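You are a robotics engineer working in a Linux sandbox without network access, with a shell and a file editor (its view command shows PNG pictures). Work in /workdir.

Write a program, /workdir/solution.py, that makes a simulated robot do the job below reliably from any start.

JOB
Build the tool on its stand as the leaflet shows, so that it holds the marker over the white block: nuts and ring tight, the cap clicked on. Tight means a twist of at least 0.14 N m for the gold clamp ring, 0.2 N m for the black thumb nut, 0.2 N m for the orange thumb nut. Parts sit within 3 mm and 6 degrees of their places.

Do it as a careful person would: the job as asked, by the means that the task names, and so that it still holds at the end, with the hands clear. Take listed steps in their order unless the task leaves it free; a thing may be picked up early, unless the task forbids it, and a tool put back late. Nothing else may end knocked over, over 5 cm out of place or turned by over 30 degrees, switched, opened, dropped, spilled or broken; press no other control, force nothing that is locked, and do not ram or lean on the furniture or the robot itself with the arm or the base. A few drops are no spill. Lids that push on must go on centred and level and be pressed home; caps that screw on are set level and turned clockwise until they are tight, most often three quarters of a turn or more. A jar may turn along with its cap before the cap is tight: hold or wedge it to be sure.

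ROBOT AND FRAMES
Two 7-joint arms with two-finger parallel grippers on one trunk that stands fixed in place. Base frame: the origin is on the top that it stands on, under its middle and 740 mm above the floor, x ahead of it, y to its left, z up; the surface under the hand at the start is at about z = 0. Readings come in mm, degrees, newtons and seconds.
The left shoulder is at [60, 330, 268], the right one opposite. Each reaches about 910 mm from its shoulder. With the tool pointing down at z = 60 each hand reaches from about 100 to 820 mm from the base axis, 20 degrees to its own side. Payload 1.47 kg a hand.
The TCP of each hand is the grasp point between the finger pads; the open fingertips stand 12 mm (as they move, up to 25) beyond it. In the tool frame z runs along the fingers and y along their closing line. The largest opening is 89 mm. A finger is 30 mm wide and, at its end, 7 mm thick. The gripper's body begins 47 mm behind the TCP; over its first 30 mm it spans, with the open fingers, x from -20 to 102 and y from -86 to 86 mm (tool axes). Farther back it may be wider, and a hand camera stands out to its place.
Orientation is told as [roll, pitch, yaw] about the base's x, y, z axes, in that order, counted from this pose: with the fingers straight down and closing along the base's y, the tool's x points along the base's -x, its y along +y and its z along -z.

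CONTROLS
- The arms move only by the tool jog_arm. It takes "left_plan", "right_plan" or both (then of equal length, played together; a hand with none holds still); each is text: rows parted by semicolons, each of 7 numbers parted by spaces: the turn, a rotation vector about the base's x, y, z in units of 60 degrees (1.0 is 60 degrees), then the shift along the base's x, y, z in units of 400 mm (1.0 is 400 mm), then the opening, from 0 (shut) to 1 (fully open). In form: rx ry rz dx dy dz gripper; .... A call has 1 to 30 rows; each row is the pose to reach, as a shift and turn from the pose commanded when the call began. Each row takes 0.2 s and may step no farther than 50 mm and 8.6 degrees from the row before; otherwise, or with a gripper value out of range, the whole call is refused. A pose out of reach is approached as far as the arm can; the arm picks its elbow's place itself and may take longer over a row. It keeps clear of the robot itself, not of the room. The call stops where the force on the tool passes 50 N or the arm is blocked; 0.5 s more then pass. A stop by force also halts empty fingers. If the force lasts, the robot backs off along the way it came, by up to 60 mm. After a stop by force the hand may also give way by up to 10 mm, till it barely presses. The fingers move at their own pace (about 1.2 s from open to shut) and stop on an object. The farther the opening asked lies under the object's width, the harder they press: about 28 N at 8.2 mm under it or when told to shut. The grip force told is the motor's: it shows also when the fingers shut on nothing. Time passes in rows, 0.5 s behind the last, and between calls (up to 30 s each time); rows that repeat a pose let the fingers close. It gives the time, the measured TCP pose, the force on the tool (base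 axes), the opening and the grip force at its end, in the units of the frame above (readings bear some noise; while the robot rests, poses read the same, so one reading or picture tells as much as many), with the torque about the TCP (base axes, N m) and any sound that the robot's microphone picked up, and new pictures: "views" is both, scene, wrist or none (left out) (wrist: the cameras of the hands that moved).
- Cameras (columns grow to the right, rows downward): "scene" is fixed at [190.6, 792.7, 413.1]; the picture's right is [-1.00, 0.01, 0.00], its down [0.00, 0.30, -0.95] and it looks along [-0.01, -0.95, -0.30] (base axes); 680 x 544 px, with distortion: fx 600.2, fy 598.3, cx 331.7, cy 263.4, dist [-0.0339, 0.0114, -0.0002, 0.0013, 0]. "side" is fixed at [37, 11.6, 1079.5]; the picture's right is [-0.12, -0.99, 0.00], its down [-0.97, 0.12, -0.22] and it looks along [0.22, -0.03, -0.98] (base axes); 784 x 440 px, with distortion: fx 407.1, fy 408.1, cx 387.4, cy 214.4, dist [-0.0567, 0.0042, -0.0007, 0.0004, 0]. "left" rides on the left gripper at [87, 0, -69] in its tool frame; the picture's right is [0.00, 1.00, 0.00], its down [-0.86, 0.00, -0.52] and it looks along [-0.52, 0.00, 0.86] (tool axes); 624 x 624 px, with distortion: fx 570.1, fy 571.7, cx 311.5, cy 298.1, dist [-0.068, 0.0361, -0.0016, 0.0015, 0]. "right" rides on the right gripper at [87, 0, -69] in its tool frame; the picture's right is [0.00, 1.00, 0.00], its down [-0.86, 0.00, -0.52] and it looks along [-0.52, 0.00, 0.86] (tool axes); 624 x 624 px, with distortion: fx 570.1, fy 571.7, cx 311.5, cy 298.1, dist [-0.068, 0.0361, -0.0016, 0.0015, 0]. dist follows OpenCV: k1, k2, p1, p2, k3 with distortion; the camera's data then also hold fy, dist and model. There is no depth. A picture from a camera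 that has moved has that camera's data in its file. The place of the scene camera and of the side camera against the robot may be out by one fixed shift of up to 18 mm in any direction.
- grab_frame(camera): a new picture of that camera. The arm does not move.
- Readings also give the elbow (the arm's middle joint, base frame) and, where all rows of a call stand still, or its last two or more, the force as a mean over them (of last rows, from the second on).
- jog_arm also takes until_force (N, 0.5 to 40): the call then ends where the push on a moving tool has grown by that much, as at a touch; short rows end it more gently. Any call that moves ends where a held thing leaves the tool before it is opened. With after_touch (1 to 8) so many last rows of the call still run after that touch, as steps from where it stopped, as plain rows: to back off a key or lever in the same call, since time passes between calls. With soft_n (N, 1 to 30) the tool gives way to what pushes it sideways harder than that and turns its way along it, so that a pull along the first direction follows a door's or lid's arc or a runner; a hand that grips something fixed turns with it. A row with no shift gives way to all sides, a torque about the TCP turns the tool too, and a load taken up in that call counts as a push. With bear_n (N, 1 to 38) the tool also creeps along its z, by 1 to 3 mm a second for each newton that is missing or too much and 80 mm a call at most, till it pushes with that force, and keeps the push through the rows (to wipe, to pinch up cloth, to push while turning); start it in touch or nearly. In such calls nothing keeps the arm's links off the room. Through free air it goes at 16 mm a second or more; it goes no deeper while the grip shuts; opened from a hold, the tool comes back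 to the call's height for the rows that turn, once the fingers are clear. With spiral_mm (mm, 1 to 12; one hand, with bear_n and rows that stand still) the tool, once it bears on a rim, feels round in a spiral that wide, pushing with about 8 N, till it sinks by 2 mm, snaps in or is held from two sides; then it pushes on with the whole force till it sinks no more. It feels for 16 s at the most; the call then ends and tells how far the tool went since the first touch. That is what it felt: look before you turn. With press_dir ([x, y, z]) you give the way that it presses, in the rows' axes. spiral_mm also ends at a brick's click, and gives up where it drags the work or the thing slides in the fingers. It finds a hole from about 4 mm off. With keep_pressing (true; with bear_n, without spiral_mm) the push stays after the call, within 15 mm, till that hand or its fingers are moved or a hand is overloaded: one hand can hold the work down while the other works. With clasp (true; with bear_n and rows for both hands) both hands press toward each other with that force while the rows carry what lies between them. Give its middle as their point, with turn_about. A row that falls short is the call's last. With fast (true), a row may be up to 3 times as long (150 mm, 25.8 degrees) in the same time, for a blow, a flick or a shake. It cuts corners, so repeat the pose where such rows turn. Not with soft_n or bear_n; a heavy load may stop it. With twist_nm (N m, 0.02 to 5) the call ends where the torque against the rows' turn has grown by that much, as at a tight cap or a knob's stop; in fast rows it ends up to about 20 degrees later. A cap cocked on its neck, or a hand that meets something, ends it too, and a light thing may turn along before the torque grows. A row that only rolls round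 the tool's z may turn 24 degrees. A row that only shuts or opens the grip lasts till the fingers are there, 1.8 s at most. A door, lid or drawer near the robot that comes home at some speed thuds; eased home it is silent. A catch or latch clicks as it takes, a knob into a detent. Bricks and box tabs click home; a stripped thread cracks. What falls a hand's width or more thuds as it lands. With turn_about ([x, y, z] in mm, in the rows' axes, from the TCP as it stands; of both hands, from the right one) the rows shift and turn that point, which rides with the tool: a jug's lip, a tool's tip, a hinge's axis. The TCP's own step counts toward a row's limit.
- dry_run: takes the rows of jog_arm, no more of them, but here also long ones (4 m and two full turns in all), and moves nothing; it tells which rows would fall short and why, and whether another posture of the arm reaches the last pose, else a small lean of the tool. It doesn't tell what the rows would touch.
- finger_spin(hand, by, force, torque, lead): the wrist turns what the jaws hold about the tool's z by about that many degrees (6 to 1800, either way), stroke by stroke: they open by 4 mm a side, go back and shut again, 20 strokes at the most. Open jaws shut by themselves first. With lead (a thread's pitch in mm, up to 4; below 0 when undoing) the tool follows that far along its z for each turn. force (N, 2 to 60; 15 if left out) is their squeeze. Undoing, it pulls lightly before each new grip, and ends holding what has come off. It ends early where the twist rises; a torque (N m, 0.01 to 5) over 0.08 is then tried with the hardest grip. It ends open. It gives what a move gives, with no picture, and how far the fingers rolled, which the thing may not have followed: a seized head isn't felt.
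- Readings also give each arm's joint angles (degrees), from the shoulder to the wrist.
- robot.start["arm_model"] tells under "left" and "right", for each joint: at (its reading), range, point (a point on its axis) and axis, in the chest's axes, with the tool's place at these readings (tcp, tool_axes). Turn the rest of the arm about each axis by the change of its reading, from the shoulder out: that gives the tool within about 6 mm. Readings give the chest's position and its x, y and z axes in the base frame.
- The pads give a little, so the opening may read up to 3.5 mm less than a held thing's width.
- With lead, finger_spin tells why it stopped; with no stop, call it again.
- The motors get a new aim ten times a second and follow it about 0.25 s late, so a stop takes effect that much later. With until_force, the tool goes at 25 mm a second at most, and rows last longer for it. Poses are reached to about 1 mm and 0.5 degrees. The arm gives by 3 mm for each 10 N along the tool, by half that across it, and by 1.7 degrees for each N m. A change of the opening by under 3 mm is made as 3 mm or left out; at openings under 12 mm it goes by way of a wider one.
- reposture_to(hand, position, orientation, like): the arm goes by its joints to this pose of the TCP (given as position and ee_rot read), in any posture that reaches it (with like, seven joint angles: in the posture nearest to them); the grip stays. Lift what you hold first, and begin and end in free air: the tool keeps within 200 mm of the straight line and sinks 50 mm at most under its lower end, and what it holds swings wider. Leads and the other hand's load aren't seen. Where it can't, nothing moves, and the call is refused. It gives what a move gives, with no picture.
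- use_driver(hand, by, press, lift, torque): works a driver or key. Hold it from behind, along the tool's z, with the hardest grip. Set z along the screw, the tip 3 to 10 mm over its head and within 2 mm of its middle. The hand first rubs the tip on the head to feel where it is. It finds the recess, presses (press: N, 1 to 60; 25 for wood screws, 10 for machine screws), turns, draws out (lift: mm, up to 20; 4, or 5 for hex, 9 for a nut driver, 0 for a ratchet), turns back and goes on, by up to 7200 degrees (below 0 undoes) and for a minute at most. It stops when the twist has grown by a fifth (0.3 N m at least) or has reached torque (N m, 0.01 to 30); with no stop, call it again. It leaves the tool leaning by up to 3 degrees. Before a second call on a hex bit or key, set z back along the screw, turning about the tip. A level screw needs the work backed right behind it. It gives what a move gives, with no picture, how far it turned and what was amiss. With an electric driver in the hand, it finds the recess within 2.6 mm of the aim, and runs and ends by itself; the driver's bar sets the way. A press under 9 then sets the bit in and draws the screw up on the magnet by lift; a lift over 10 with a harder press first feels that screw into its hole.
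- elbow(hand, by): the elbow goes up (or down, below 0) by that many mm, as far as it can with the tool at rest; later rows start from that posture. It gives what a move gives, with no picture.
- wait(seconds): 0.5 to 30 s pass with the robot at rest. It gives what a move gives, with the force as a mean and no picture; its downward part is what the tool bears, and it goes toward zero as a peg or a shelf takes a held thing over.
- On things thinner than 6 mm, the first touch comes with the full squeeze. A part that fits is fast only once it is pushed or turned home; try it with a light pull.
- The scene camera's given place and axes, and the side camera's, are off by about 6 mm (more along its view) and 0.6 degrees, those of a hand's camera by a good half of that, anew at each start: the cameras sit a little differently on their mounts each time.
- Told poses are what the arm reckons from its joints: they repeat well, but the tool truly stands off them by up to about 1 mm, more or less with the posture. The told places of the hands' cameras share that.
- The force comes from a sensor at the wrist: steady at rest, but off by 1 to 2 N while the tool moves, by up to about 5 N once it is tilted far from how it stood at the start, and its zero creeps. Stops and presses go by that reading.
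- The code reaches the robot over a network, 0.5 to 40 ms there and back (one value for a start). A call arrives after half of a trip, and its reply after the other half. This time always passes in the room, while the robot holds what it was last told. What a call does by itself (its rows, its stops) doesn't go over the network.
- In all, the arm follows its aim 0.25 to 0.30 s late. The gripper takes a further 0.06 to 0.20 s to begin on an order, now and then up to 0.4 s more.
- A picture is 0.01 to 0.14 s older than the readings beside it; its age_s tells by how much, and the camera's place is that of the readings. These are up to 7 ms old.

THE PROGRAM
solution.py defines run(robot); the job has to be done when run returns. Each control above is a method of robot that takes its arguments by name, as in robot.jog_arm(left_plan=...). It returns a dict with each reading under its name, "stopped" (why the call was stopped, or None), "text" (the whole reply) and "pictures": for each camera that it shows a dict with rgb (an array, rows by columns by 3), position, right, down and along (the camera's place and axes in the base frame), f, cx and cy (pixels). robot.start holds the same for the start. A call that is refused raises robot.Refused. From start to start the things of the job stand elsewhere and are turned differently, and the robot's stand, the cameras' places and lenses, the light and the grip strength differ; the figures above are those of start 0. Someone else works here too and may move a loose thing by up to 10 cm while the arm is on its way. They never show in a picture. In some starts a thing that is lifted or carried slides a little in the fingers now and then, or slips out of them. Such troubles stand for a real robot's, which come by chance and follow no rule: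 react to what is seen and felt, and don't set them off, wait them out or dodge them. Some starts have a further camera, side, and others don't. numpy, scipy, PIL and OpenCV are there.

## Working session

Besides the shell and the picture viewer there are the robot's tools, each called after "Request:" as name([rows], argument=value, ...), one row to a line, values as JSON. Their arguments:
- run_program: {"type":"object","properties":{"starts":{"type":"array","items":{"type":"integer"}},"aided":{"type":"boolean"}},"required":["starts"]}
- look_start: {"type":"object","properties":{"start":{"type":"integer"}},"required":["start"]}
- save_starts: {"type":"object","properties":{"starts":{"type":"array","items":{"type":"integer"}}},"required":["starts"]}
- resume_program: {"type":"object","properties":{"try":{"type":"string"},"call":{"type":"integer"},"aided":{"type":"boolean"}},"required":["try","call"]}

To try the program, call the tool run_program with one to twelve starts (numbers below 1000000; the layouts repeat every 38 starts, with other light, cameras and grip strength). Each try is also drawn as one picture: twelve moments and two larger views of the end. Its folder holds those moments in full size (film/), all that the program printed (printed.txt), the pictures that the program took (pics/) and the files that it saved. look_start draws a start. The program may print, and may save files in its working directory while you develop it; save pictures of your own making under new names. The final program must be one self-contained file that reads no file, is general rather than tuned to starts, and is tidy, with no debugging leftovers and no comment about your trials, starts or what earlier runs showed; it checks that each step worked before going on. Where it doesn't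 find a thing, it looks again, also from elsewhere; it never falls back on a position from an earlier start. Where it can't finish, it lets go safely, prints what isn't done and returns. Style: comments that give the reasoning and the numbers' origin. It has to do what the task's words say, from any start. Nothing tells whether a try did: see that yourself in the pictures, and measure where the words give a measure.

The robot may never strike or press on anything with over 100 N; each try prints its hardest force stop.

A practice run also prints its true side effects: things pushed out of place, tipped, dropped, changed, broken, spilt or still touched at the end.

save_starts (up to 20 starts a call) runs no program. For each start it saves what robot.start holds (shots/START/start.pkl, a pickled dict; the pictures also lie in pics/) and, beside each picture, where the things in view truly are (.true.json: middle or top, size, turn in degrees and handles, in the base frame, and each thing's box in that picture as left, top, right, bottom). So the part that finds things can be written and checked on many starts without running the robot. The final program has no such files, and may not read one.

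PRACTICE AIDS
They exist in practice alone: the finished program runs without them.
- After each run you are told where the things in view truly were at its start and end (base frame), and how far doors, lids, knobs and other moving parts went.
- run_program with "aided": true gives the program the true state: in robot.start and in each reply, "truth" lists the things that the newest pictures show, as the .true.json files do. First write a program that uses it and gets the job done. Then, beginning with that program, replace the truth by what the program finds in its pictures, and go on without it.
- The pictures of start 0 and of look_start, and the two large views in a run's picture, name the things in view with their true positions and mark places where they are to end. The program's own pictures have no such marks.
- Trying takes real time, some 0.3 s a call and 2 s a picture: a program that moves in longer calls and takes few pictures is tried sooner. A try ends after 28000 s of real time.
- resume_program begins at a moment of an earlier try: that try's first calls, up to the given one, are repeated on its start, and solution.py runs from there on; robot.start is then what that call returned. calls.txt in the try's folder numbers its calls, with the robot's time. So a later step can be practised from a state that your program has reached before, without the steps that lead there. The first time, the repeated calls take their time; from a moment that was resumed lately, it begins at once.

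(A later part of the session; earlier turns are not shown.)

```bash
cd /workdir; cat src/i_run* src/f_tfind* src/c_wander*
```

```text
# ---------------------------------------------------------------- the job

class Step:
    """One part's place: a point and some yaws in the frame of the part that an earlier step has put on.

    rims are the heights over the seat at which the part may catch on its way down, and narrows
    those with under 0.7 mm of play. It is let go at the height rest, from where it is screwed
    or pressed home; or it falls the last bit.
    """

    def __init__(self, kind, base, place, yaws, rims, narrows=(), rest=0.0, fall=0.0, torque=0.0, presses=()):
        self.kind, self.base, self.place, self.yaws = kind, base, place, yaws
        self.rims, self.narrows, self.entry = rims, narrows, max([*rims, *narrows])
        self.rest, self.fall, self.torque, self.presses = rest, fall, torque, presses
        self.thing = None       # the part, once it is on
        self.tried = None       # the hand and its pose at the last try
        self.turned = 0.0       # how far a nut has been run down
        self.begun = 0          # how many replies had come before this step
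        self.truing = None      # the step whose part is to be trued up after this one

    def seat(self, yaw):
        return self.base.thing.pose @ pose(*self.place, yaw)

    def note(self, thing, yaw):
        """The part is on its place."""
        thing.pose, thing.base = self.seat(0 if thing.kind in ROUND else yaw), self.base.thing
        thing.placed, thing.lost, self.thing = True, False, thing

    def undo(self):
        """The part is not on its place after all."""
        self.thing.placed, self.thing.lost, self.thing.base = False, True, None
        self.thing, self.turned = None, 0.0


def leaflet(stand):
    """The steps in the leaflet's order. The heights follow from the parts' sizes and the depths of their holes."""
    base = Step("stand", None, None, None, [0])
    base.thing = stand
    body = Step("body", base, (BODY_AT, 0, PLATE_TOP + 75), (0,), [20])
    nuts = [Step("black nut", base, (x, 0, 100.8), ANY, [6.2], rest=6.2, torque=0.2) for x in STUDS]
    nuts[0].truing = body
    carriage = Step("carriage", body, (CARRIAGE_AT, 0, 23.8), (0,), [75])
    marker = Step("marker", carriage, (HOLDER, 0, -29), ANY, [65], [28], presses=[6])
    rod_places = [(ROD_HOLE[0], side * ROD_HOLE[1]) for side in (-1, 1)]
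    return [Step("mount", base, (PEG, 0, PLATE_TOP), ACROSS, [6]),
            Step("block", base, (PEG, 0, PLATE_TOP + 24.3), (0,), [9.5]),
            *(Step("post", base, (x, 0, PLATE_TOP), SQUARE, [STUD_TOP - PLATE_TOP]) for x in STUDS),
            body,
            *nuts,
            *(Step("rod", body, (*place, 4), ANY, [20], presses=[8]) for place in rod_places),
            carriage,
            *(Step("spring", body, (*place, 53.5), ANY, [45], fall=10) for place in rod_places),
            Step("plate", body, (COLUMN_STUD + 11, 0, 88.8), (0,), [19.2, 10]),
            Step("orange nut", body, (COLUMN_STUD, 0, 100.7), ANY, [6.6], rest=6.6, torque=0.2),
            marker,
            Step("ring", carriage, (HOLDER, 0, 30), ANY, [56], [32, 5.5], rest=2.5, torque=0.14),
            Step("cap", marker, (0, 0, 99.5), ANY, [], [22], rest=4, presses=[20, 27, 34])]


def recover(cell):
    """After trouble: get out of any tight place, and put a load back where it was taken."""
    for hand in cell.hands:
        for _ in range(3):
            try:
                if hand.way_out and hand.load:
                    hand.leave()
                elif hand.way_out:
                    let_go(hand, max(hand.opening, hand.width + RELEASE * (hand.opening == 0)))
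                if hand.load:
                    set_down(hand, hand.pick.start)
                break
            except Trouble as why:
                print(why)


def do_step(cell, step):
    """Put a part on and make it fast. A part may slip or be moved at any time, so the step gets ten tries."""
    step.begun = len(cell.sounds)
    for hand in cell.hands:
        hand.failures.clear()
    for _ in range(10):
        for thing in cell.things:
            if thing.lost and not stayed(cell, step, thing):
                find(cell, thing)
        step.tried = None
        try:
            if not step.thing:
                install(fetch(cell, step), step)
            if step.torque:
                tighten(cell, step)
            if step.presses:
                press_home(cell, step)
            elif step.tried:
                check(cell, step)
            if step.truing:
                true_up(cell, step.truing)
            return
        except Trouble as why:
            print(why)
            if step.tried and "slipped" not in str(why):
                step.tried[0].failures.append(step.tried[1])
            recover(cell)
    raise Trouble(f"the {step.kind} could not be put on")


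def run(robot):
    cell, left = Cell(robot), None
    try:
        Survey(cell).run()
        left = leaflet(cell.stand)
        while left:
            do_step(cell, left[0])
            left.pop(0)
        print("The tool is built.")
    except Trouble as why:
        print(f"Giving up, as {why}. Not done:", ", ".join(step.kind for step in left) if left else "all")
    for hand in cell.hands:
        try:
            cell.make_way(hand)
        except Trouble as why:
            print(why)


# ---------------------------------------------------------------- things that have moved

FLAT = (1, 1, 0, 0, 0, 1)       # the freedoms of a thing that lies on a level top
STANDING = (1, 1, 0, 0, 0, 0)   # and of a round one that stands there
ROUND = DISCS + ("rod", "spring", "marker", "cap")


def clues_to(cell, views, thing, near):
    known = [other for other in cell.known(without=[thing]) if other.kind != "walls"]
    return [Clues(view, known, thing.kind, near) for view in views]


def least_likeness(kind):
    """Chance matches reach 0.2, and 0.3 for the two plain lines of a rod; a spring's outline is ragged."""
    return {"rod": 0.36, "spring": 0.22}.get(kind, 0.35)


def leads(cell, clues, near):
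    """The places at which the views show something unexplained, likeliest first, each with its number of views."""
    across = np.arange(-260, 261, 5)
    heights = (5, 16, 28, 45, 70, 100) if len(clues) > 1 else (8,)
    grid = np.stack(np.meshgrid(near[0] + across, near[1] + across, heights), -1).reshape(-1, 3)
    grid = grid[cell.on_bench(grid)]
    strangeness, shown = np.array([clue.strangeness(grid) for clue in clues]).swapaxes(0, 1)
    views = shown.sum(0)
    # What only one view shows is taken to lie on the table.
    merit = (np.sqrt(strangeness).sum(0) / (views + 0.3)) ** 2 * ((views > 1) | (grid[:, 2] < 10))
    found = []
    while merit.max(initial=0) > 0.08 and len(found) < 6:
        best = merit.argmax()
        found.append((merit[best], grid[best], views[best]))
        merit[norm(grid[:, :2] - grid[best, :2]) < 35] = 0
    return found


def slots_near(cell, kind, point, distance):
    """The poses in which this kind of part stands in the rack, as far as they are near a point in plan."""
    slots = [cell.all_of("rack")[0].pose @ pose(x, 0, z) for other, x, z in IN_RACK if other == kind]
    return [slot for slot in slots if norm(slot[:2, 3] - point[:2]) < distance]


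def slot_of(cell, kind, T):
    """The slot of the rack that holds a part with this pose, or None."""
    ends = [T, T @ pose(z=2 * SHAPES[kind].middle[2], pitch=180)][:1 + (kind in EITHER_END)]
    return next((slot for end in ends for slot in slots_near(cell, kind, end[:3, 3], 8)
                 if tilt_of(end) < 25 and end[2, 3] < slot[2, 3] + 40), None)


def settle(cell, clues, thing, T):
    """Note a pose that was found. Most fallen parts are back in the rack, or lie flat or stand upright on
    the table, the stand or the rack; that fixes their pose better than pictures do."""
    kind, shape, rack = thing.kind, thing.shape, cell.all_of("rack")[0]
    middle = carry(T, shape.middle)
    if kind in EITHER_END and T[2, 2] < 0:
        T = centred(shape, T @ pose(pitch=180), middle)
    tilt, way = tilt_of(T), np.degrees(np.arctan2(T[1, 2], T[0, 2]))
    if kind in ROUND:
        T = centred(shape, pose(yaw=way, pitch=tilt), middle)
    rest = slot = slot_of(cell, kind, T)
    square = 90 * round(tilt / 90)
    if slot is None:
        rest = centred(shape, pose(yaw=way if square else yaw_of(T), pitch=square), middle)
        low = carry(rest, shape.skin)[:, 2].min()
        rest = shifted(rest, z=min((0, PLATE_TOP, 20), key=lambda level: abs(level - low)) - low)
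    rest_score, rest = polish(clues, shape, rest, FLAT, (1.4, 1, 0.7))
    T = rest if abs(tilt - square) < 15 and rest_score > 0.85 * likeness(clues, shape, T) else T
    if kind == "block" and sum(striped_end(clue.view, T) for clue in clues) < 0:
        T = T @ pose(yaw=180)
    thing.pose, thing.base, thing.lost = T, None if slot is None else rack, False


def find(cell, thing):
    """Find a part that has fallen or was moved: look round where it was last, follow up whatever
    looks strange, and go over the whole bench from there outward."""
    last = np.r_[thing.middle[:2], 10]
    spots = np.array([(x, y, 10) for x in range(60, 700, 190) for y in range(-900, 901, 200)], float)
    spots = spots[cell.on_bench(spots)]
    queue = [(1.0, last, 3)] + [(0.12 - norm(spot - last) / 5000, spot, 1) for spot in spots if norm(spot - last) > 110]
    checked, visits = [], 0
    while queue and visits < 12:
        _, point, count = queue.pop(int(np.argmax([merit for merit, _, _ in queue])))
        if any(norm(point[:2] - other[:2]) < 35 for other in checked):
            continue
        visits += count > 1
        views = look_round(cell.hands, point, count)
        if not views:
            continue
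        clues = clues_to(cell, views, thing, point)
        matches = []
        homes = [(1, carry(slot, thing.shape.middle), len(views)) for slot in slots_near(cell, thing.kind, point, 75)]
        for merit, lead, shown in homes + leads(cell, clues, point):
            # Three views with the part well inside them give its pose; any other lead needs its own looks.
            if shown > 1 and norm(lead[:2] - point[:2]) < 75:
                score, T = best_pose(clues, thing.kind, lead)
                # The rack hides half of what stands in it, and a match just there is hardly chance.
                matches.append((score + 0.12 * (T is not None and slot_of(cell, thing.kind, T) is not None), T))
                if matches[-1][0] > 0.55:
                    break
            else:
                queue.append((merit, lead, 3))
        score, T = max(matches, key=lambda match: match[0], default=(0.0, None))
        if score > least_likeness(thing.kind):
            settle(cell, clues, thing, T)
            return
        checked += [point] * (count > 1)
    raise Trouble(f"the {thing.kind} can't be found")


def relocate(cell, view, thing, least):
    """Measure a loose thing again from close by. With less support than the least, it counts as lost."""
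    others, before = cell.solids(without=[thing]), thing.pose
    upright = tilt_of(before) < 1
    if thing.base:      # the rack shows better than the thin, shiny things in it
        rack = thing.base
        T, support = fit(view, rack.shape, rack.pose, reaches=(16, 10, 6, 3, 2, 2), others=cell.solids(without=[rack]))
        if support > 0.6:
            cell.move(rack, T)
        if thing.kind in ("marker", "cap") and upright:
            T, support = fit(view, thing.shape, thing.pose, (1, 1, 0.05, 1, 1, 0.01), (16, 10, 6, 3, 2, 2), others)
            thing.pose = T if support > 0.5 else thing.pose
    elif thing.kind in TOP_FACES and upright:
        T, support = fit(view, thing.shape, before, reaches=(12, 8, 5, 3, 2, 2), others=others)
        if support < 0.6 and before[2, 3] < 1:
            support, T = max([(support, T), *search(view, thing.kind, before[:2, 3], 30, others=others)], key=lambda f: f[0])
        # A round or square part may have been measured in another of its like turns.
        period = 1e-6 if thing.kind in ROUND else {"post": 90, "mount": 180}.get(thing.kind, 360)
        thing.lost = support < least
        thing.pose = before if thing.lost else T @ pose(yaw=period * round(wrap(yaw_of(before) - yaw_of(T)) / period))
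    else:
        score, T = polish(clues_to(cell, [view], thing, thing.middle), thing.shape, before,
                          STANDING if upright and thing.kind in ROUND else FLAT)
        thing.lost = score < least * least_likeness(thing.kind)
        thing.pose = before if thing.lost else T
    if thing.lost:
        raise Trouble(f"the {thing.kind} is not where it was")


# ---------------------------------------------------------------- things in any pose

class Clues:
    """The edges in a view that the known things don't account for, when a kind of thing is sought near a point."""

    def __init__(self, view, known, kind, near):
        self.view, self.kind, self.blurs = view, kind, {}
        self.mask = view.open_mask.copy()
        for thing in known:
            # A part may lie on the stand or the rack, so their tops are left open.
            flat = thing.kind in ("stand", "rack")
            for skin in thing.shape.skins[flat:]:
                self.cover(carry(thing.pose, skin))
            if flat:
                pixels, depth = view.project(carry(thing.pose, thing.shape.rows[:, :3]))
                for pixel, far in zip(pixels[depth > 40], depth[depth > 40]):
                    cv2.circle(self.mask, pixel.astype(int), int(2.8 * view.focal[0] / far) + 1, 0, -1)
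        self.field = (view.gold_field(4.5 * self.scale(near)) if kind == "spring" else view.field) * self.mask

    def cover(self, points):
        pixels, depth = self.view.project(points)
        if (depth > 40).sum() > 2:
            outline = cv2.convexHull(pixels[depth > 40].astype(np.int32))
            cv2.fillConvexPoly(self.mask, outline, 0)
            cv2.polylines(self.mask, [outline], True, 0, 9)

    def scale(self, point):
        """Pixels to the millimetre at a point."""
        return self.view.focal[0] / max(self.view.project(point)[1], 40)

    def at(self, image, points):
        """An image's values at the points; 0 outside the picture."""
        pixels = self.view.project(points)[0]
        column, row = pixels.clip(0, self.view.size - 1).astype(int).T
        return image[row, column] * self.view.inside(pixels)

    def blurred(self, pixels):
        """The field spread by so many pixels, as two channels; a clear edge keeps the length 1."""
        key = round(max(pixels, 1) * 2) / 2
        if key not in self.blurs:
            field = cv2.GaussianBlur(np.dstack([self.field.real, self.field.imag]), (0, 0), key) * (0.5 + key)
            self.blurs[key] = (field / np.maximum(norm(field), 1)[..., None]).astype(np.float32)
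        return self.blurs[key]

    def strangeness(self, points):
        """How much unexplained edge lies within 5 mm or so of each point, at half its worth where
        the colour is wrong; and whether the view shows the point."""
        spread = 5 * self.view.focal[0] / self.view.eye[2]
        tint = coloured_like(self.view, self.kind, self.view.smooth) * self.mask
        edges, tint, free = (self.at(cv2.GaussianBlur(image.astype(np.float32), (0, 0), spread), points)
                             for image in (np.abs(self.field), tint, self.mask))
        return edges / (free + 0.1) * np.minimum(0.5 + 3 * tint, 1) * (free > 0.3), free > 0.3

    def drawing(self, shape, T):
        """The shape's edges that face this view at the pose T: points (own frame), and strokes that add up to 1."""
        eye = carry(inverse(T), self.view.eye)
        points = shape.outline(eye)
        keep = ~blocked(shape.solids, points, eye)
        world = carry(T, points[keep])
        step = self.view.project(world + shape.edges[keep, 3:6] @ T[:3, :3].T)[0] - self.view.project(world)[0]
        weight = shape.edges[keep, 7] * norm(step) + 1e-9
        return points[keep], -np.exp(2j * np.arctan2(step[:, 1], step[:, 0])) * weight / weight.sum()

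    def agreement(self, drawing, poses, blur):
        """How well the picture bears a drawing out (0 to 1) at each of some nearly equal poses."""
        points, strokes = drawing
        world = points @ poses[:, :3, :3].swapaxes(1, 2) + poses[:, None, :3, 3]
        field = cv2.remap(self.blurred(blur * self.scale(world[0, 0])), self.view.project(world)[0].astype(np.float32),
                          None, cv2.INTER_LINEAR)
        return field[..., 0] @ strokes.real + field[..., 1] @ strokes.imag


LONG = ("post", "rod", "spring", "marker", "cap")
DISCS = ("black nut", "orange nut", "ring")
EITHER_END = ("post", "rod", "spring")


def attitudes(kind, step):
    """The ways in which a fallen thing may be turned, about a step (degrees) apart.

    Long and round things may point anywhere; the broad ones land on their base, or lean on an edge.
    """
    if kind not in LONG + DISCS:
        leans = [pose()] + [pose(yaw=way, pitch=12) @ pose(yaw=-way) for way in range(0, 360, 90)]
        return [lean @ pose(yaw=yaw) for lean in leans for yaw in np.arange(0, 360, step)]
    found = [pose(yaw=yaw) for yaw in range(15, 90, 15) if kind == "post"]
    for tilt in np.linspace(0, 180, 2 * round(90 / step) + 1):
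        if tilt < 90.1 or kind not in EITHER_END:
            count = max(round(360 * np.sin(np.radians(tilt)) / step), 1)
            found += [pose(yaw=360 * k / count, pitch=tilt) for k in range(count)]
    return found


def centred(shape, T, point):
    """T moved so that the shape's middle is at the point."""
    return shifted(T, *(point - carry(T, shape.middle)))


def rough_poses(clues, kind, centre, count):
    """The likeliest poses near a point. For each attitude the drawing is slid over each view, and
    the scores are added up over a grid in space."""
    shape = SHAPES[kind]
    cell = max(1.0, shape.radius / 25)
    reach = int(min(shape.radius + 15, 55) / cell)
    size = fft.next_fast_len(2 * (reach + int(shape.radius / cell) + 2))
    across, up = np.arange(-reach, reach + 1) * cell, np.arange(max(centre[2] - 35, 2), centre[2] + 45, cell)
    grid = np.stack(np.meshgrid(centre[0] + across, centre[1] + across, up), -1).reshape(-1, 3)
    plans = []
    for clue in clues:
        middle, pitch = clue.view.project(centre)[0], cell * clue.scale(centre)
        axis = (np.arange(size) - size // 2) * pitch
        pixels = (np.dstack(np.meshgrid(axis, axis)) + middle).astype(np.float32)
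        field = cv2.remap(clue.blurred(0.9 * pitch), pixels, None, cv2.INTER_LINEAR)
        column, row = ((clue.view.project(grid)[0] - middle) / pitch + size // 2).round().clip(0, size - 1).astype(int).T
        plans.append((clue, middle, pitch, fft.fft2(field[..., 0] + 1j * field[..., 1]), row * size + column))
    found = []
    for attitude in attitudes(kind, np.degrees(3.2 * cell / shape.radius)):
        T, total = centred(shape, attitude, centre), 0
        for clue, middle, pitch, spectrum, index in plans:
            points, strokes = clue.drawing(shape, T)
            column, row = ((clue.view.project(carry(T, points))[0] - middle) / pitch).round().astype(int).T
            stamp = np.zeros((size, size), np.complex64)
            np.add.at(stamp, (row % size, column % size), strokes)
            total = total + fft.ifft2(spectrum * fft.fft2(stamp).conj()).real.ravel()[index]
        total[grid[:, 2] < centre[2] - carry(T, shape.skin)[:, 2].min() - 2 * cell] = -1     # sunk into the table
        found.append((total.max(), centred(shape, T, grid[total.argmax()])))
    kept = []
    for _, T in sorted(found, key=lambda f: -f[0]):
        if len(kept) < count and not any(alike(T, other, 8 + shape.radius / 3, 20) for other in kept):
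            kept.append(T)
    return kept


def likeness(clues, shape, T):
    """How well all the views bear a pose out (0 to 1). What is hidden in a view doesn't count against it;
    the square roots make a match in one view alone count for little."""
    roots = shown = 0
    for clue in clues:
        points, strokes = drawing = clue.drawing(shape, T)
        share = np.abs(strokes) @ clue.at(clue.mask, carry(T, points))
        roots += np.sqrt(share * max(clue.agreement(drawing, T[None], 0.7)[0], 0))
        shown += share
    return float(roots / max(shown, 0.7 * len(clues))) ** 2


def polish(clues, shape, T, free=(1, 1, 1, 1, 1, 1), blurs=(2, 1.4, 1, 0.7, 0.7)):
    """Climb to the pose that the views bear out best, by trials of shrinking size along and about
    the free ones of the base's axes. Returns its likeness and the pose."""
    trials = np.random.default_rng(0)
    for blur in blurs:
        drawings = [clue.drawing(shape, T) for clue in clues]
        for size in (1.0, 0.5, 0.25):
            twists = trials.normal(size=(120, 6)) * (trials.random((120, 6)) < 0.6) * size * blur * free
            twists[0] = 0
            poses = np.tile(T, (120, 1, 1))
            poses[:, :3, :3] = Rotation.from_rotvec(twists[:, 3:] / shape.radius).as_matrix() @ T[:3, :3]
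            poses[:, :3, 3] = carry(T, shape.middle) + twists[:, :3] - poses[:, :3, :3] @ shape.middle
            T = poses[sum(clue.agreement(drawing, poses, blur) for clue, drawing in zip(clues, drawings)).argmax()]
    return likeness(clues, shape, T), T


def best_pose(clues, kind, centre):
    """The pose near a point that fits a thing of this kind best, with its likeness."""
    found = [polish(clues, SHAPES[kind], T) for T in rough_poses(clues, kind, centre, 8)]
    return max((f for f in found if any(right_colour(clue.view, kind, f[1]) for clue in clues)),
               key=lambda f: f[0], default=(0.0, None))
```

```bash
cd /workdir; cat src/a_head* src/b_shapes*
```

```text
"""Build the marker tool on its test stand, in the leaflet's order.

The hand cameras find every part by fitting a wire model of it to the edges in
their pictures. Each part is picked from above, measured again in the fingers,
set on its place with a watch on the force, and then checked in a picture.

Units are mm, degrees and newtons. A pose is a 4 x 4 matrix. The sizes of the
parts, the gripper and the furniture were measured in close hand-camera
pictures taken from several sides.
"""
import collections
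import functools
import itertools

import cv2
import numpy as np
from numpy.linalg import inv as inverse
from scipy import fft
from scipy.spatial import ConvexHull, cKDTree
from scipy.spatial.transform import Rotation


class Trouble(Exception):
    """A move or a check went wrong; the step may be tried again."""


class Blocked(Trouble):
    """The arm could not go the chosen way; another way may do."""


# ---------------------------------------------------------------- geometry

def pose(x=0.0, y=0.0, z=0.0, yaw=0.0, pitch=0.0, roll=0.0):
    T = np.eye(4)
    T[:3, :3] = Rotation.from_euler("xyz", [roll, pitch, yaw], degrees=True).as_matrix()
    T[:3, 3] = x, y, z
    return T


def carry(T, points):
    return np.asarray(points, float) @ T[:3, :3].T + T[:3, 3]


def shifted(T, x=0.0, y=0.0, z=0.0):
    """T moved along the base's axes."""
    out = T.copy()
    out[:3, 3] += x, y, z
    return out


def twisted(T, twist, centre):
    """T turned about a point by twist[3:] (a rotation vector in radians) and moved by twist[:3]."""
    step = np.eye(4)
    step[:3, :3] = Rotation.from_rotvec(twist[3:]).as_matrix()
    step[:3, 3] = centre - step[:3, :3] @ centre + twist[:3]
    return step @ T


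def turned(T, yaw, centre):
    """T turned about the upright through a point."""
    return twisted(T, np.array([0, 0, 0, 0, 0, np.radians(yaw)]), np.asarray(centre, float))


def turn_between(A, B):
    """The rotation vector (degrees, base axes) that takes A's axes to B's."""
    return Rotation.from_matrix(B[:3, :3] @ A[:3, :3].T).as_rotvec(degrees=True)


def yaw_of(T):
    return np.degrees(np.arctan2(T[1, 0], T[0, 0]))


def tilt_of(T):
    return np.degrees(np.arccos(np.clip(T[2, 2], -1, 1)))


def alike(A, B, distance, angle):
    return norm(A[:3, 3] - B[:3, 3]) < distance and norm(turn_between(A, B)) < angle


def wrap(angle, period=360.0):
    return (angle + period / 2) % period - period / 2


def norm(v):
    return np.linalg.norm(v, axis=-1)


def rectangle(x0, x1, y0, y1, z):
    return np.array([(x0, y0, z), (x1, y0, z), (x1, y1, z), (x0, y1, z)], float)


def hoop(r, z, count=16):
    a = np.arange(count) * 2 * np.pi / count
    return np.c_[r * np.cos(a), r * np.sin(a), np.full(count, z)]


def skin_of(corners, gap):
    """Points all over the convex hull of some corners, about a gap apart."""
    points = []
    for triangle in corners[ConvexHull(corners).simplices]:
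        count = int(norm(triangle - np.roll(triangle, 1, 0)).max() / gap) + 1
        i, j = np.triu_indices(count + 1)
        points.append(np.c_[i, j - i, count - j] / count @ triangle)
    points = np.concatenate(points)
    return np.r_[corners, points[np.unique((points / gap).round(), axis=0, return_index=True)[1]]]


def faces_of(corners):
    """The planes (outward normal, offset) of the convex hull of some points."""
    return np.unique(ConvexHull(corners).equations.round(4), axis=0)


def blocked(solids, points, eye, slack=0.3):
    """Which points are hidden from the eye by convex solids, each shrunk by the slack."""
    hidden = np.zeros(len(points), bool)
    for faces in solids:
        height = points @ faces[:, :3].T + faces[:, 3] + slack
        rate = (eye - points) @ faces[:, :3].T
        at = -height / np.where(rate == 0, 1e-9, rate)
        hidden |= np.where(rate >= 0, at, 1).min(1) > np.where(rate < 0, at, 0).max(1).clip(0)
    return hidden


DOWN = pose(pitch=180)      # the tool's axes with the fingers straight down


def tool_pose(point, yaw, pitch=0.0):
    """Fingers down at a point; yaw is the way the hand's camera faces."""
    return pose(*point, yaw=yaw, pitch=pitch) @ DOWN


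# ---------------------------------------------------------------- wire models

class Shape:
    """A rigid thing in its own frame: points along its edges, and convex solids that hide them.

    Every point has a tangent and a weight. A point with a radius lies on a
    cylinder's axis and stands for the cylinder's outline, wherever the eye is.
    """

    def __init__(self, gap=1.5):
        self.gap = gap
        self.rows = np.zeros((0, 8))
        self.corners = []

    def line(self, a, b, weight=1.0, radius=0.0):
        a, b = np.array(a, float), np.array(b, float)
        count = max(2, round(norm(b - a) / self.gap))
        rows = np.tile(np.r_[a, (b - a) / norm(b - a), radius, weight], (count, 1))
        rows[:, :3] += np.outer(np.arange(1, count + 1) / (count + 1), b - a)
        self.rows = np.r_[self.rows, rows]

    def loop(self, points, weight=1.0):
        for a, b in zip(points, np.roll(points, -1, 0)):
            self.line(a, b, weight)

    def circle(self, x, y, z, r, weight=1.0):
        a = np.linspace(0, 2 * np.pi, max(24, round(2 * np.pi * r / self.gap)), endpoint=False)
        zero = 0 * a
        self.rows = np.r_[self.rows, np.c_[x + r * np.cos(a), y + r * np.sin(a), z + zero,
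                                           -np.sin(a), np.cos(a), zero, zero, weight + zero]]

    def box(self, x0, x1, y0, y1, z0, z1, foot=0.3):
        """The foot counts less, as the shadow on the table blurs it."""
        low, high = rectangle(x0, x1, y0, y1, z0), rectangle(x0, x1, y0, y1, z1)
        self.loop(low, foot)
        self.loop(high)
        for a, b in zip(low, high):
            self.line(a, b)
        self.corners.append(np.r_[low, high])

    def cylinder(self, x, y, r, z0, z1, top=1.0, foot=0.3, side=1.0):
        for sign in (-1, 1):
            self.line((x, y, z0), (x, y, z1), side, sign * r)
        self.circle(x, y, z0, r, foot)
        self.circle(x, y, z1, r, top)
        self.corners.append(np.r_[hoop(r, z0), hoop(r, z1)] + (x, y, 0))

    def pin(self, x, y, r, z0, z1):
        """A stud or rod: its end tapers over 2.5 mm to half its width."""
        self.cylinder(x, y, r, z0, z1 - 2.5, top=0, foot=0)
        self.circle(x, y, z1, r / 2, 0.3)

    def edges(self):
        return self.rows[self.rows[:, 7] > 0]

    def solids(self):
        return [faces_of(c) for c in self.corners]

    def skins(self):
        return [skin_of(c, 2.5 * self.gap) for c in self.corners]

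    def skin(self):
        return np.concatenate(self.skins)

    def bounds(self):
        """The box round each solid, as its lowest and highest corner."""
        return np.array([(c.min(0), c.max(0)) for c in self.corners])

    def middle(self):
        return (self.bounds.min((0, 1)) + self.bounds.max((0, 1))) / 2

    def radius(self):
        return norm(self.skin - self.middle).max()

    def outline(self, eye):
        """The edge points as they appear from an eye given in the shape's frame."""
        point, tangent, radius = self.edges[:, :3], self.edges[:, 3:6], self.edges[:, 6]
        across = eye - point
        across -= tangent * (across * tangent).sum(1)[:, None]
        distance = np.maximum(norm(across), np.abs(radius) + 1)
        across /= distance[:, None]
        sine = np.abs(radius) / distance
        return (point + (radius * np.sqrt(1 - sine ** 2))[:, None] * np.cross(tangent, across)
                + (np.abs(radius) * sine)[:, None] * across)


STUDS = (-115.0, -60.0)     # along the stand, whose x runs from the studs to the peg
STUD_TOP = 107.0
PEG = 85.0
PLATE_TOP = 12.0


def stand_shape():
    s = Shape(2.5)
    s.box(-154.3, 154.3, -59.2, 59.2, 0, PLATE_TOP, foot=0)
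    s.loop(rectangle(-45, 45, -53, -37, PLATE_TOP + 0.2), 1.5)       # the label
    s.loop(rectangle(-42, 42, -47, -43, PLATE_TOP + 0.2), 0)         # its print
    for x, y in itertools.product((-144, 144), (-49, 49)):
        s.circle(x, y, PLATE_TOP + 0.5, 4.5, 0.3)                   # the screws
    for x in STUDS:
        s.cylinder(x, 0, 2.7, PLATE_TOP, 92, top=0, foot=0, side=0.5)
        s.pin(x, 0, 2.9, 92, STUD_TOP)
    s.box(PEG - 8, PEG + 8, -6, 6, PLATE_TOP, 18)
    return s


def rack_shape():
    s = Shape(2.5)
    s.box(-115, 115, -29.9, 29.9, 0, 20, foot=0)
    s.cylinder(90, 0, 13.9, 20, 60)                                  # the marker's cup
    for x in (-95, -55):
        s.circle(x, 0, 20, 3.3, 0)                                   # the rods' holes
    for x in (-20, 15, 50):
        s.cylinder(x, 0, 2.5, 20, 28, top=0, foot=0, side=0)         # the pegs
    return s


def easel_shape():
    """The leaflet, 428 mm wide, leans back at 60 degrees on a foot 190 mm deep."""
    s = Shape(4)
    sheet = np.array([(0, -214, 3), (0, 214, 3), (150, 214, 265), (150, -214, 265)], float)
    s.loop(sheet)
    s.corners.append(np.r_[sheet, sheet + (0, 0, 5), rectangle(0, 190, -214, 214, 0)])
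    return s


COLUMNS = ((60, -330), (60, 330))


def trunk_shape():
    """The robot's fixed parts: the camera mast, which leans back, and a column under each shoulder."""
    s = Shape(3)
    s.cylinder(0, 0, 48, 0, 100)
    s.box(-118, 76, -27, 27, 100, 124)
    s.corners.append(np.r_[hoop(20, 124), hoop(20, 900) - (215, 0, 0)])
    for column in COLUMNS:
        s.cylinder(*column, 64, 0, 14)
        s.cylinder(*column, 49, 14, 315)
    return s


CORNERS = ((313, -470), (313, 467))     # from the stand's middle, in the base's axes


def corner_shape():
    """The room in a back corner of the bench where a spool may be kept."""
    s = Shape(4)
    s.cylinder(0, 0, 106, 0, 72)
    return s


def walls_shape():
    """From the stand's middle, in the base's axes: the back wall is 460 mm on, the side wall 915 mm right."""
    s = Shape(12)
    s.box(445, 446, -900, 900, 0, 800)
    s.box(-700, 445, -901, -900, 0, 800)
    return s


def mount_shape():
    s = Shape()
    s.cylinder(0, 0, 27.8, 0, 9.9, top=0.5, foot=0.5)
    s.cylinder(0, 0, 24.5, 20, 24.3, foot=0)
    s.box(-11.05, 11.05, -8.05, 8.05, 24.3, 33.2, foot=0.5)          # the key for the block
    return s


def block_shape():
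    """Its ends slope, and its top is a wave across the width; two stripes lie near the +x end."""
    s = Shape(2)
    profile = [(-27, 30.2), (-20, 32.2), (-13.5, 35.2), (-7, 38.2), (0, 40.2), (7, 40.2),
               (13.5, 38.9), (20, 37.5), (27, 37)]
    ends = [np.array([(sign * (45 - 0.255 * z), y, z) for y, z in [(-27, 0)] + profile + [(27, 0)]])
            for sign in (-1, 1)]
    for end in ends:
        for k in range(len(end) - 1):
            s.line(end[k], end[k + 1], 1.0 if k in (0, len(end) - 2) else 0.3)
        s.line(end[0], end[-1], 0.6)
    for k in (0, 1, -2, -1):
        s.line(ends[0][k], ends[1][k], 0.6 if k in (0, -1) else 1.0)
    s.corners.append(np.concatenate([end[[0, 1, 6, -2, -1]] for end in ends]))
    return s


def post_shape():
    """A 25 mm profile with a slot in each face and a bore."""
    s = Shape(1.2)
    for quarter, y in itertools.product(range(4), (-1, 1)):
        T = pose(yaw=90 * quarter)
        for a, b, weight in (((12.45, 3 * y, 75), (12.45, 11.4 * y, 75), 1),
                             ((12.45, 3 * y, 0), (12.45, 11.4 * y, 0), 0.3),
                             ((7.15, 0, 75), (7.15, 2.6 * y, 75), 1),
                             ((7.15, 2.9 * y, 75), (10.2, 5.6 * y, 75), 1),
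                             ((12.45, 3 * y, 0), (12.45, 3 * y, 75), 0.25),
                             ((12.45, 11.4 * y, 0), (12.45, 11.4 * y, 75), 0.25)):
            s.line(*carry(T, [a, b]), weight)
    s.circle(0, 0, 75, 3.15)
    s.corners.append(np.r_[rectangle(-12.45, 12.45, -11.4, 11.4, 0), rectangle(-11.4, 11.4, -12.45, 12.45, 0),
                           rectangle(-12.45, 12.45, -11.4, 11.4, 75), rectangle(-11.4, 11.4, -12.45, 12.45, 75)])
    return s


BAR_HOLES = (-84.6, -29.6)  # along the body, whose x runs from the bar to the foot
ROD_HOLE = (78.4, 14.0)
COLUMN_STUD = 57.4
BODY_AT = STUDS[0] - BAR_HOLES[0]       # along the stand


def body_shape():
    s = Shape(2)
    s.box(-101.4, -10.9, -16.85, 16.85, 0, 13.8)                     # bar
    s.box(64.3, 101.3, -23.9, 23.9, 0, 23.8)                         # foot
    s.box(50.6, 64.3, -11.4, 11.4, 0, 88.8)                          # column
    s.pin(COLUMN_STUD, 0, 2.95, 88.8, 108)
    for x in BAR_HOLES:
        s.circle(x, 0, 13.8, 3.3)
    for y in (-1, 1):
        s.circle(ROD_HOLE[0], y * ROD_HOLE[1], 23.8, 3.1)
        s.line((-10.9, 8.85 * y, 14.9), (50.6, 8.85 * y, 69.4))      # strut
        s.line((0, 8.85 * y, 1.9), (50.6, 8.85 * y, 46.7))
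    s.corners.append(np.array([(x, y, z) for y in (-8.85, 8.85)
                               for x, z in ((-10.9, 0), (-10.9, 14.9), (50.6, 69.4), (50.6, 46.7), (-2, 0))]))
    return s


def nut_shape():
    s = Shape(1.2)
    s.cylinder(0, 0, 12.9, 5, 14.3, foot=0.15)
    s.circle(0, 0, 15, 3.2, 1.5)
    s.cylinder(0, 0, 7, 0, 5, top=0, foot=1, side=0.5)               # the steel hub
    s.circle(0, 0, 0, 3.2, 1.5)
    return s


def ring_shape():
    s = Shape(1.2)
    s.cylinder(0, 0, 13.4, 0.5, 14, top=0, foot=0.15, side=0.5)
    s.circle(0, 0, 15.2, 13.0)
    s.circle(0, 0, 15.2, 6.2, 1.5)
    s.circle(0, 0, 0, 9.7, 1.5)                                      # the thread's mouth
    return s


CARRIAGE_HOLES = -25.7
HOLDER = 23.3
CARRIAGE_AT = ROD_HOLE[0] - CARRIAGE_HOLES      # along the body


def carriage_shape():
    s = Shape()
    s.box(-36.5, -13.9, -23.85, 23.85, 0, 29.7)                      # sliding block
    s.box(-13.9, 14, -8.8, 8.8, 0, 25.5)                             # arm
    s.cylinder(HOLDER, 0, 13, 0, 29.9)
    s.cylinder(HOLDER, 0, 9.45, 29.9, 36)                            # the thread for the ring
    s.circle(HOLDER, 0, 36, 7.05)
    for y in (-1, 1):
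        s.circle(CARRIAGE_HOLES, y * ROD_HOLE[1], 29.7, 3.3)
    return s


def plate_shape():
    s = Shape()
    s.box(-22, 22, -24, 24, 0, 11.9)
    for x, y in ((-11, 0), (10, -14), (10, 14)):
        s.circle(x, y, 11.9, 3.35)
    return s


def rod_shape():
    s = Shape()
    s.cylinder(0, 0, 3, 2, 93, top=0, foot=0)
    for z in (0.5, 94.5):
        s.circle(0, 0, z, 2, 0.3)
    return s


def spring_shape():
    s = Shape()
    s.cylinder(0, 0, 5.2, 0, 34, top=0.5, foot=0.5)
    return s


def marker_shape():
    """From the tip up: nib, cone, barrel with its collar, and the red end that takes the cap."""
    s = Shape()
    s.cylinder(0, 0, 2.3, 0, 7, top=0.3, foot=0.3)
    s.cylinder(0, 0, 3.3, 7, 15, top=0, foot=0)
    s.cylinder(0, 0, 5.2, 15, 37, top=0, foot=0.5)
    for z, r in ((26, 5.2), (30, 5.2), (63.5, 6), (65, 6)):          # red bands
        s.circle(0, 0, z, r)
    s.cylinder(0, 0, 6.55, 37, 40, top=0.5, foot=0.5)
    s.cylinder(0, 0, 6, 40, 97, top=0.3, foot=0)
    s.cylinder(0, 0, 5.1, 97.3, 120.5, top=0, foot=1)
    s.circle(0, 0, 121.4, 4.7)
    return s


def cap_shape():
    s = Shape()
    s.cylinder(0, 0, 7.3, 0, 47.5, top=0, foot=1)
    s.circle(0, 0, 0, 5.4, 1.5)                                      # its mouth
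    s.circle(0, 0, 49, 6.4)
    return s


SHAPES = {"stand": stand_shape(), "rack": rack_shape(), "easel": easel_shape(), "corner": corner_shape(),
          "trunk": trunk_shape(), "walls": walls_shape(), "mount": mount_shape(),
          "block": block_shape(), "post": post_shape(), "body": body_shape(), "black nut": nut_shape(),
          "orange nut": nut_shape(), "ring": ring_shape(), "carriage": carriage_shape(),
          "plate": plate_shape(), "rod": rod_shape(), "spring": spring_shape(), "marker": marker_shape(),
          "cap": cap_shape()}

FULL_OPENING = 88.8


def fingertip(opening):
    """How far the tips stand beyond the TCP: each finger swings on a 55 mm link."""
    return np.sqrt(55 ** 2 - (opening / 2 - 9) ** 2) - 30


def open_fingers_shape():
    """The outline of the fully open fingers against the table, in the tool frame."""
    s = Shape(0.6)
    for y in (-1, 1):
        s.line((-15.55, 44.9 * y, -12), (-15.55, 44.9 * y, 9))       # the pad's far edge
        s.line((-12, 44.9 * y, 11.95), (12, 44.9 * y, 11.95))        # the pad's end
        s.line((15, 46.4 * y, 11.03), (15, 50.4 * y, 11.03), 3)      # the finger's end
        s.line((15, 52.06 * y, 6), (15, 52.06 * y, 11))              # its outer edge
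    s.middle = np.zeros(3)
    return s


OPEN_FINGERS = open_fingers_shape()


def hand_boxes(opening):
    """Boxes (lowest and highest corner, tool frame) round the gripper; the first two are the pads."""
    half, tip = opening / 2, fingertip(opening)
    finger = [((-15.5, half, tip - 41), (15.5, half + 6.5, tip)),
              ((-10, half + 6.5, tip - 41), (10, half + 14, tip - 7)),
              ((-15, min(half + 2, 30), -47), (15, half + 22, tip - 39)),
              ((-9, half + 10, -75), (9, 54 + 0.39 * opening, tip - 56))]
    boxes = []
    for low, high in finger:
        boxes += [(low, high), ((low[0], -high[1], low[2]), (high[0], -low[1], high[2]))]
    return np.array(boxes + [((-22, -53, -80), (31, 53, -47)),       # palm
                             ((-38, -53, -230), (38, 53, -80)),      # housing and flange
                             ((-57, -18, -121), (-30, 18, -81)),     # box on the far side
                             ((38, -8, -128), (80, 8, -85)),         # stalk
                             ((73, -16, -101), (112, 16, -64))], float)      # camera
```

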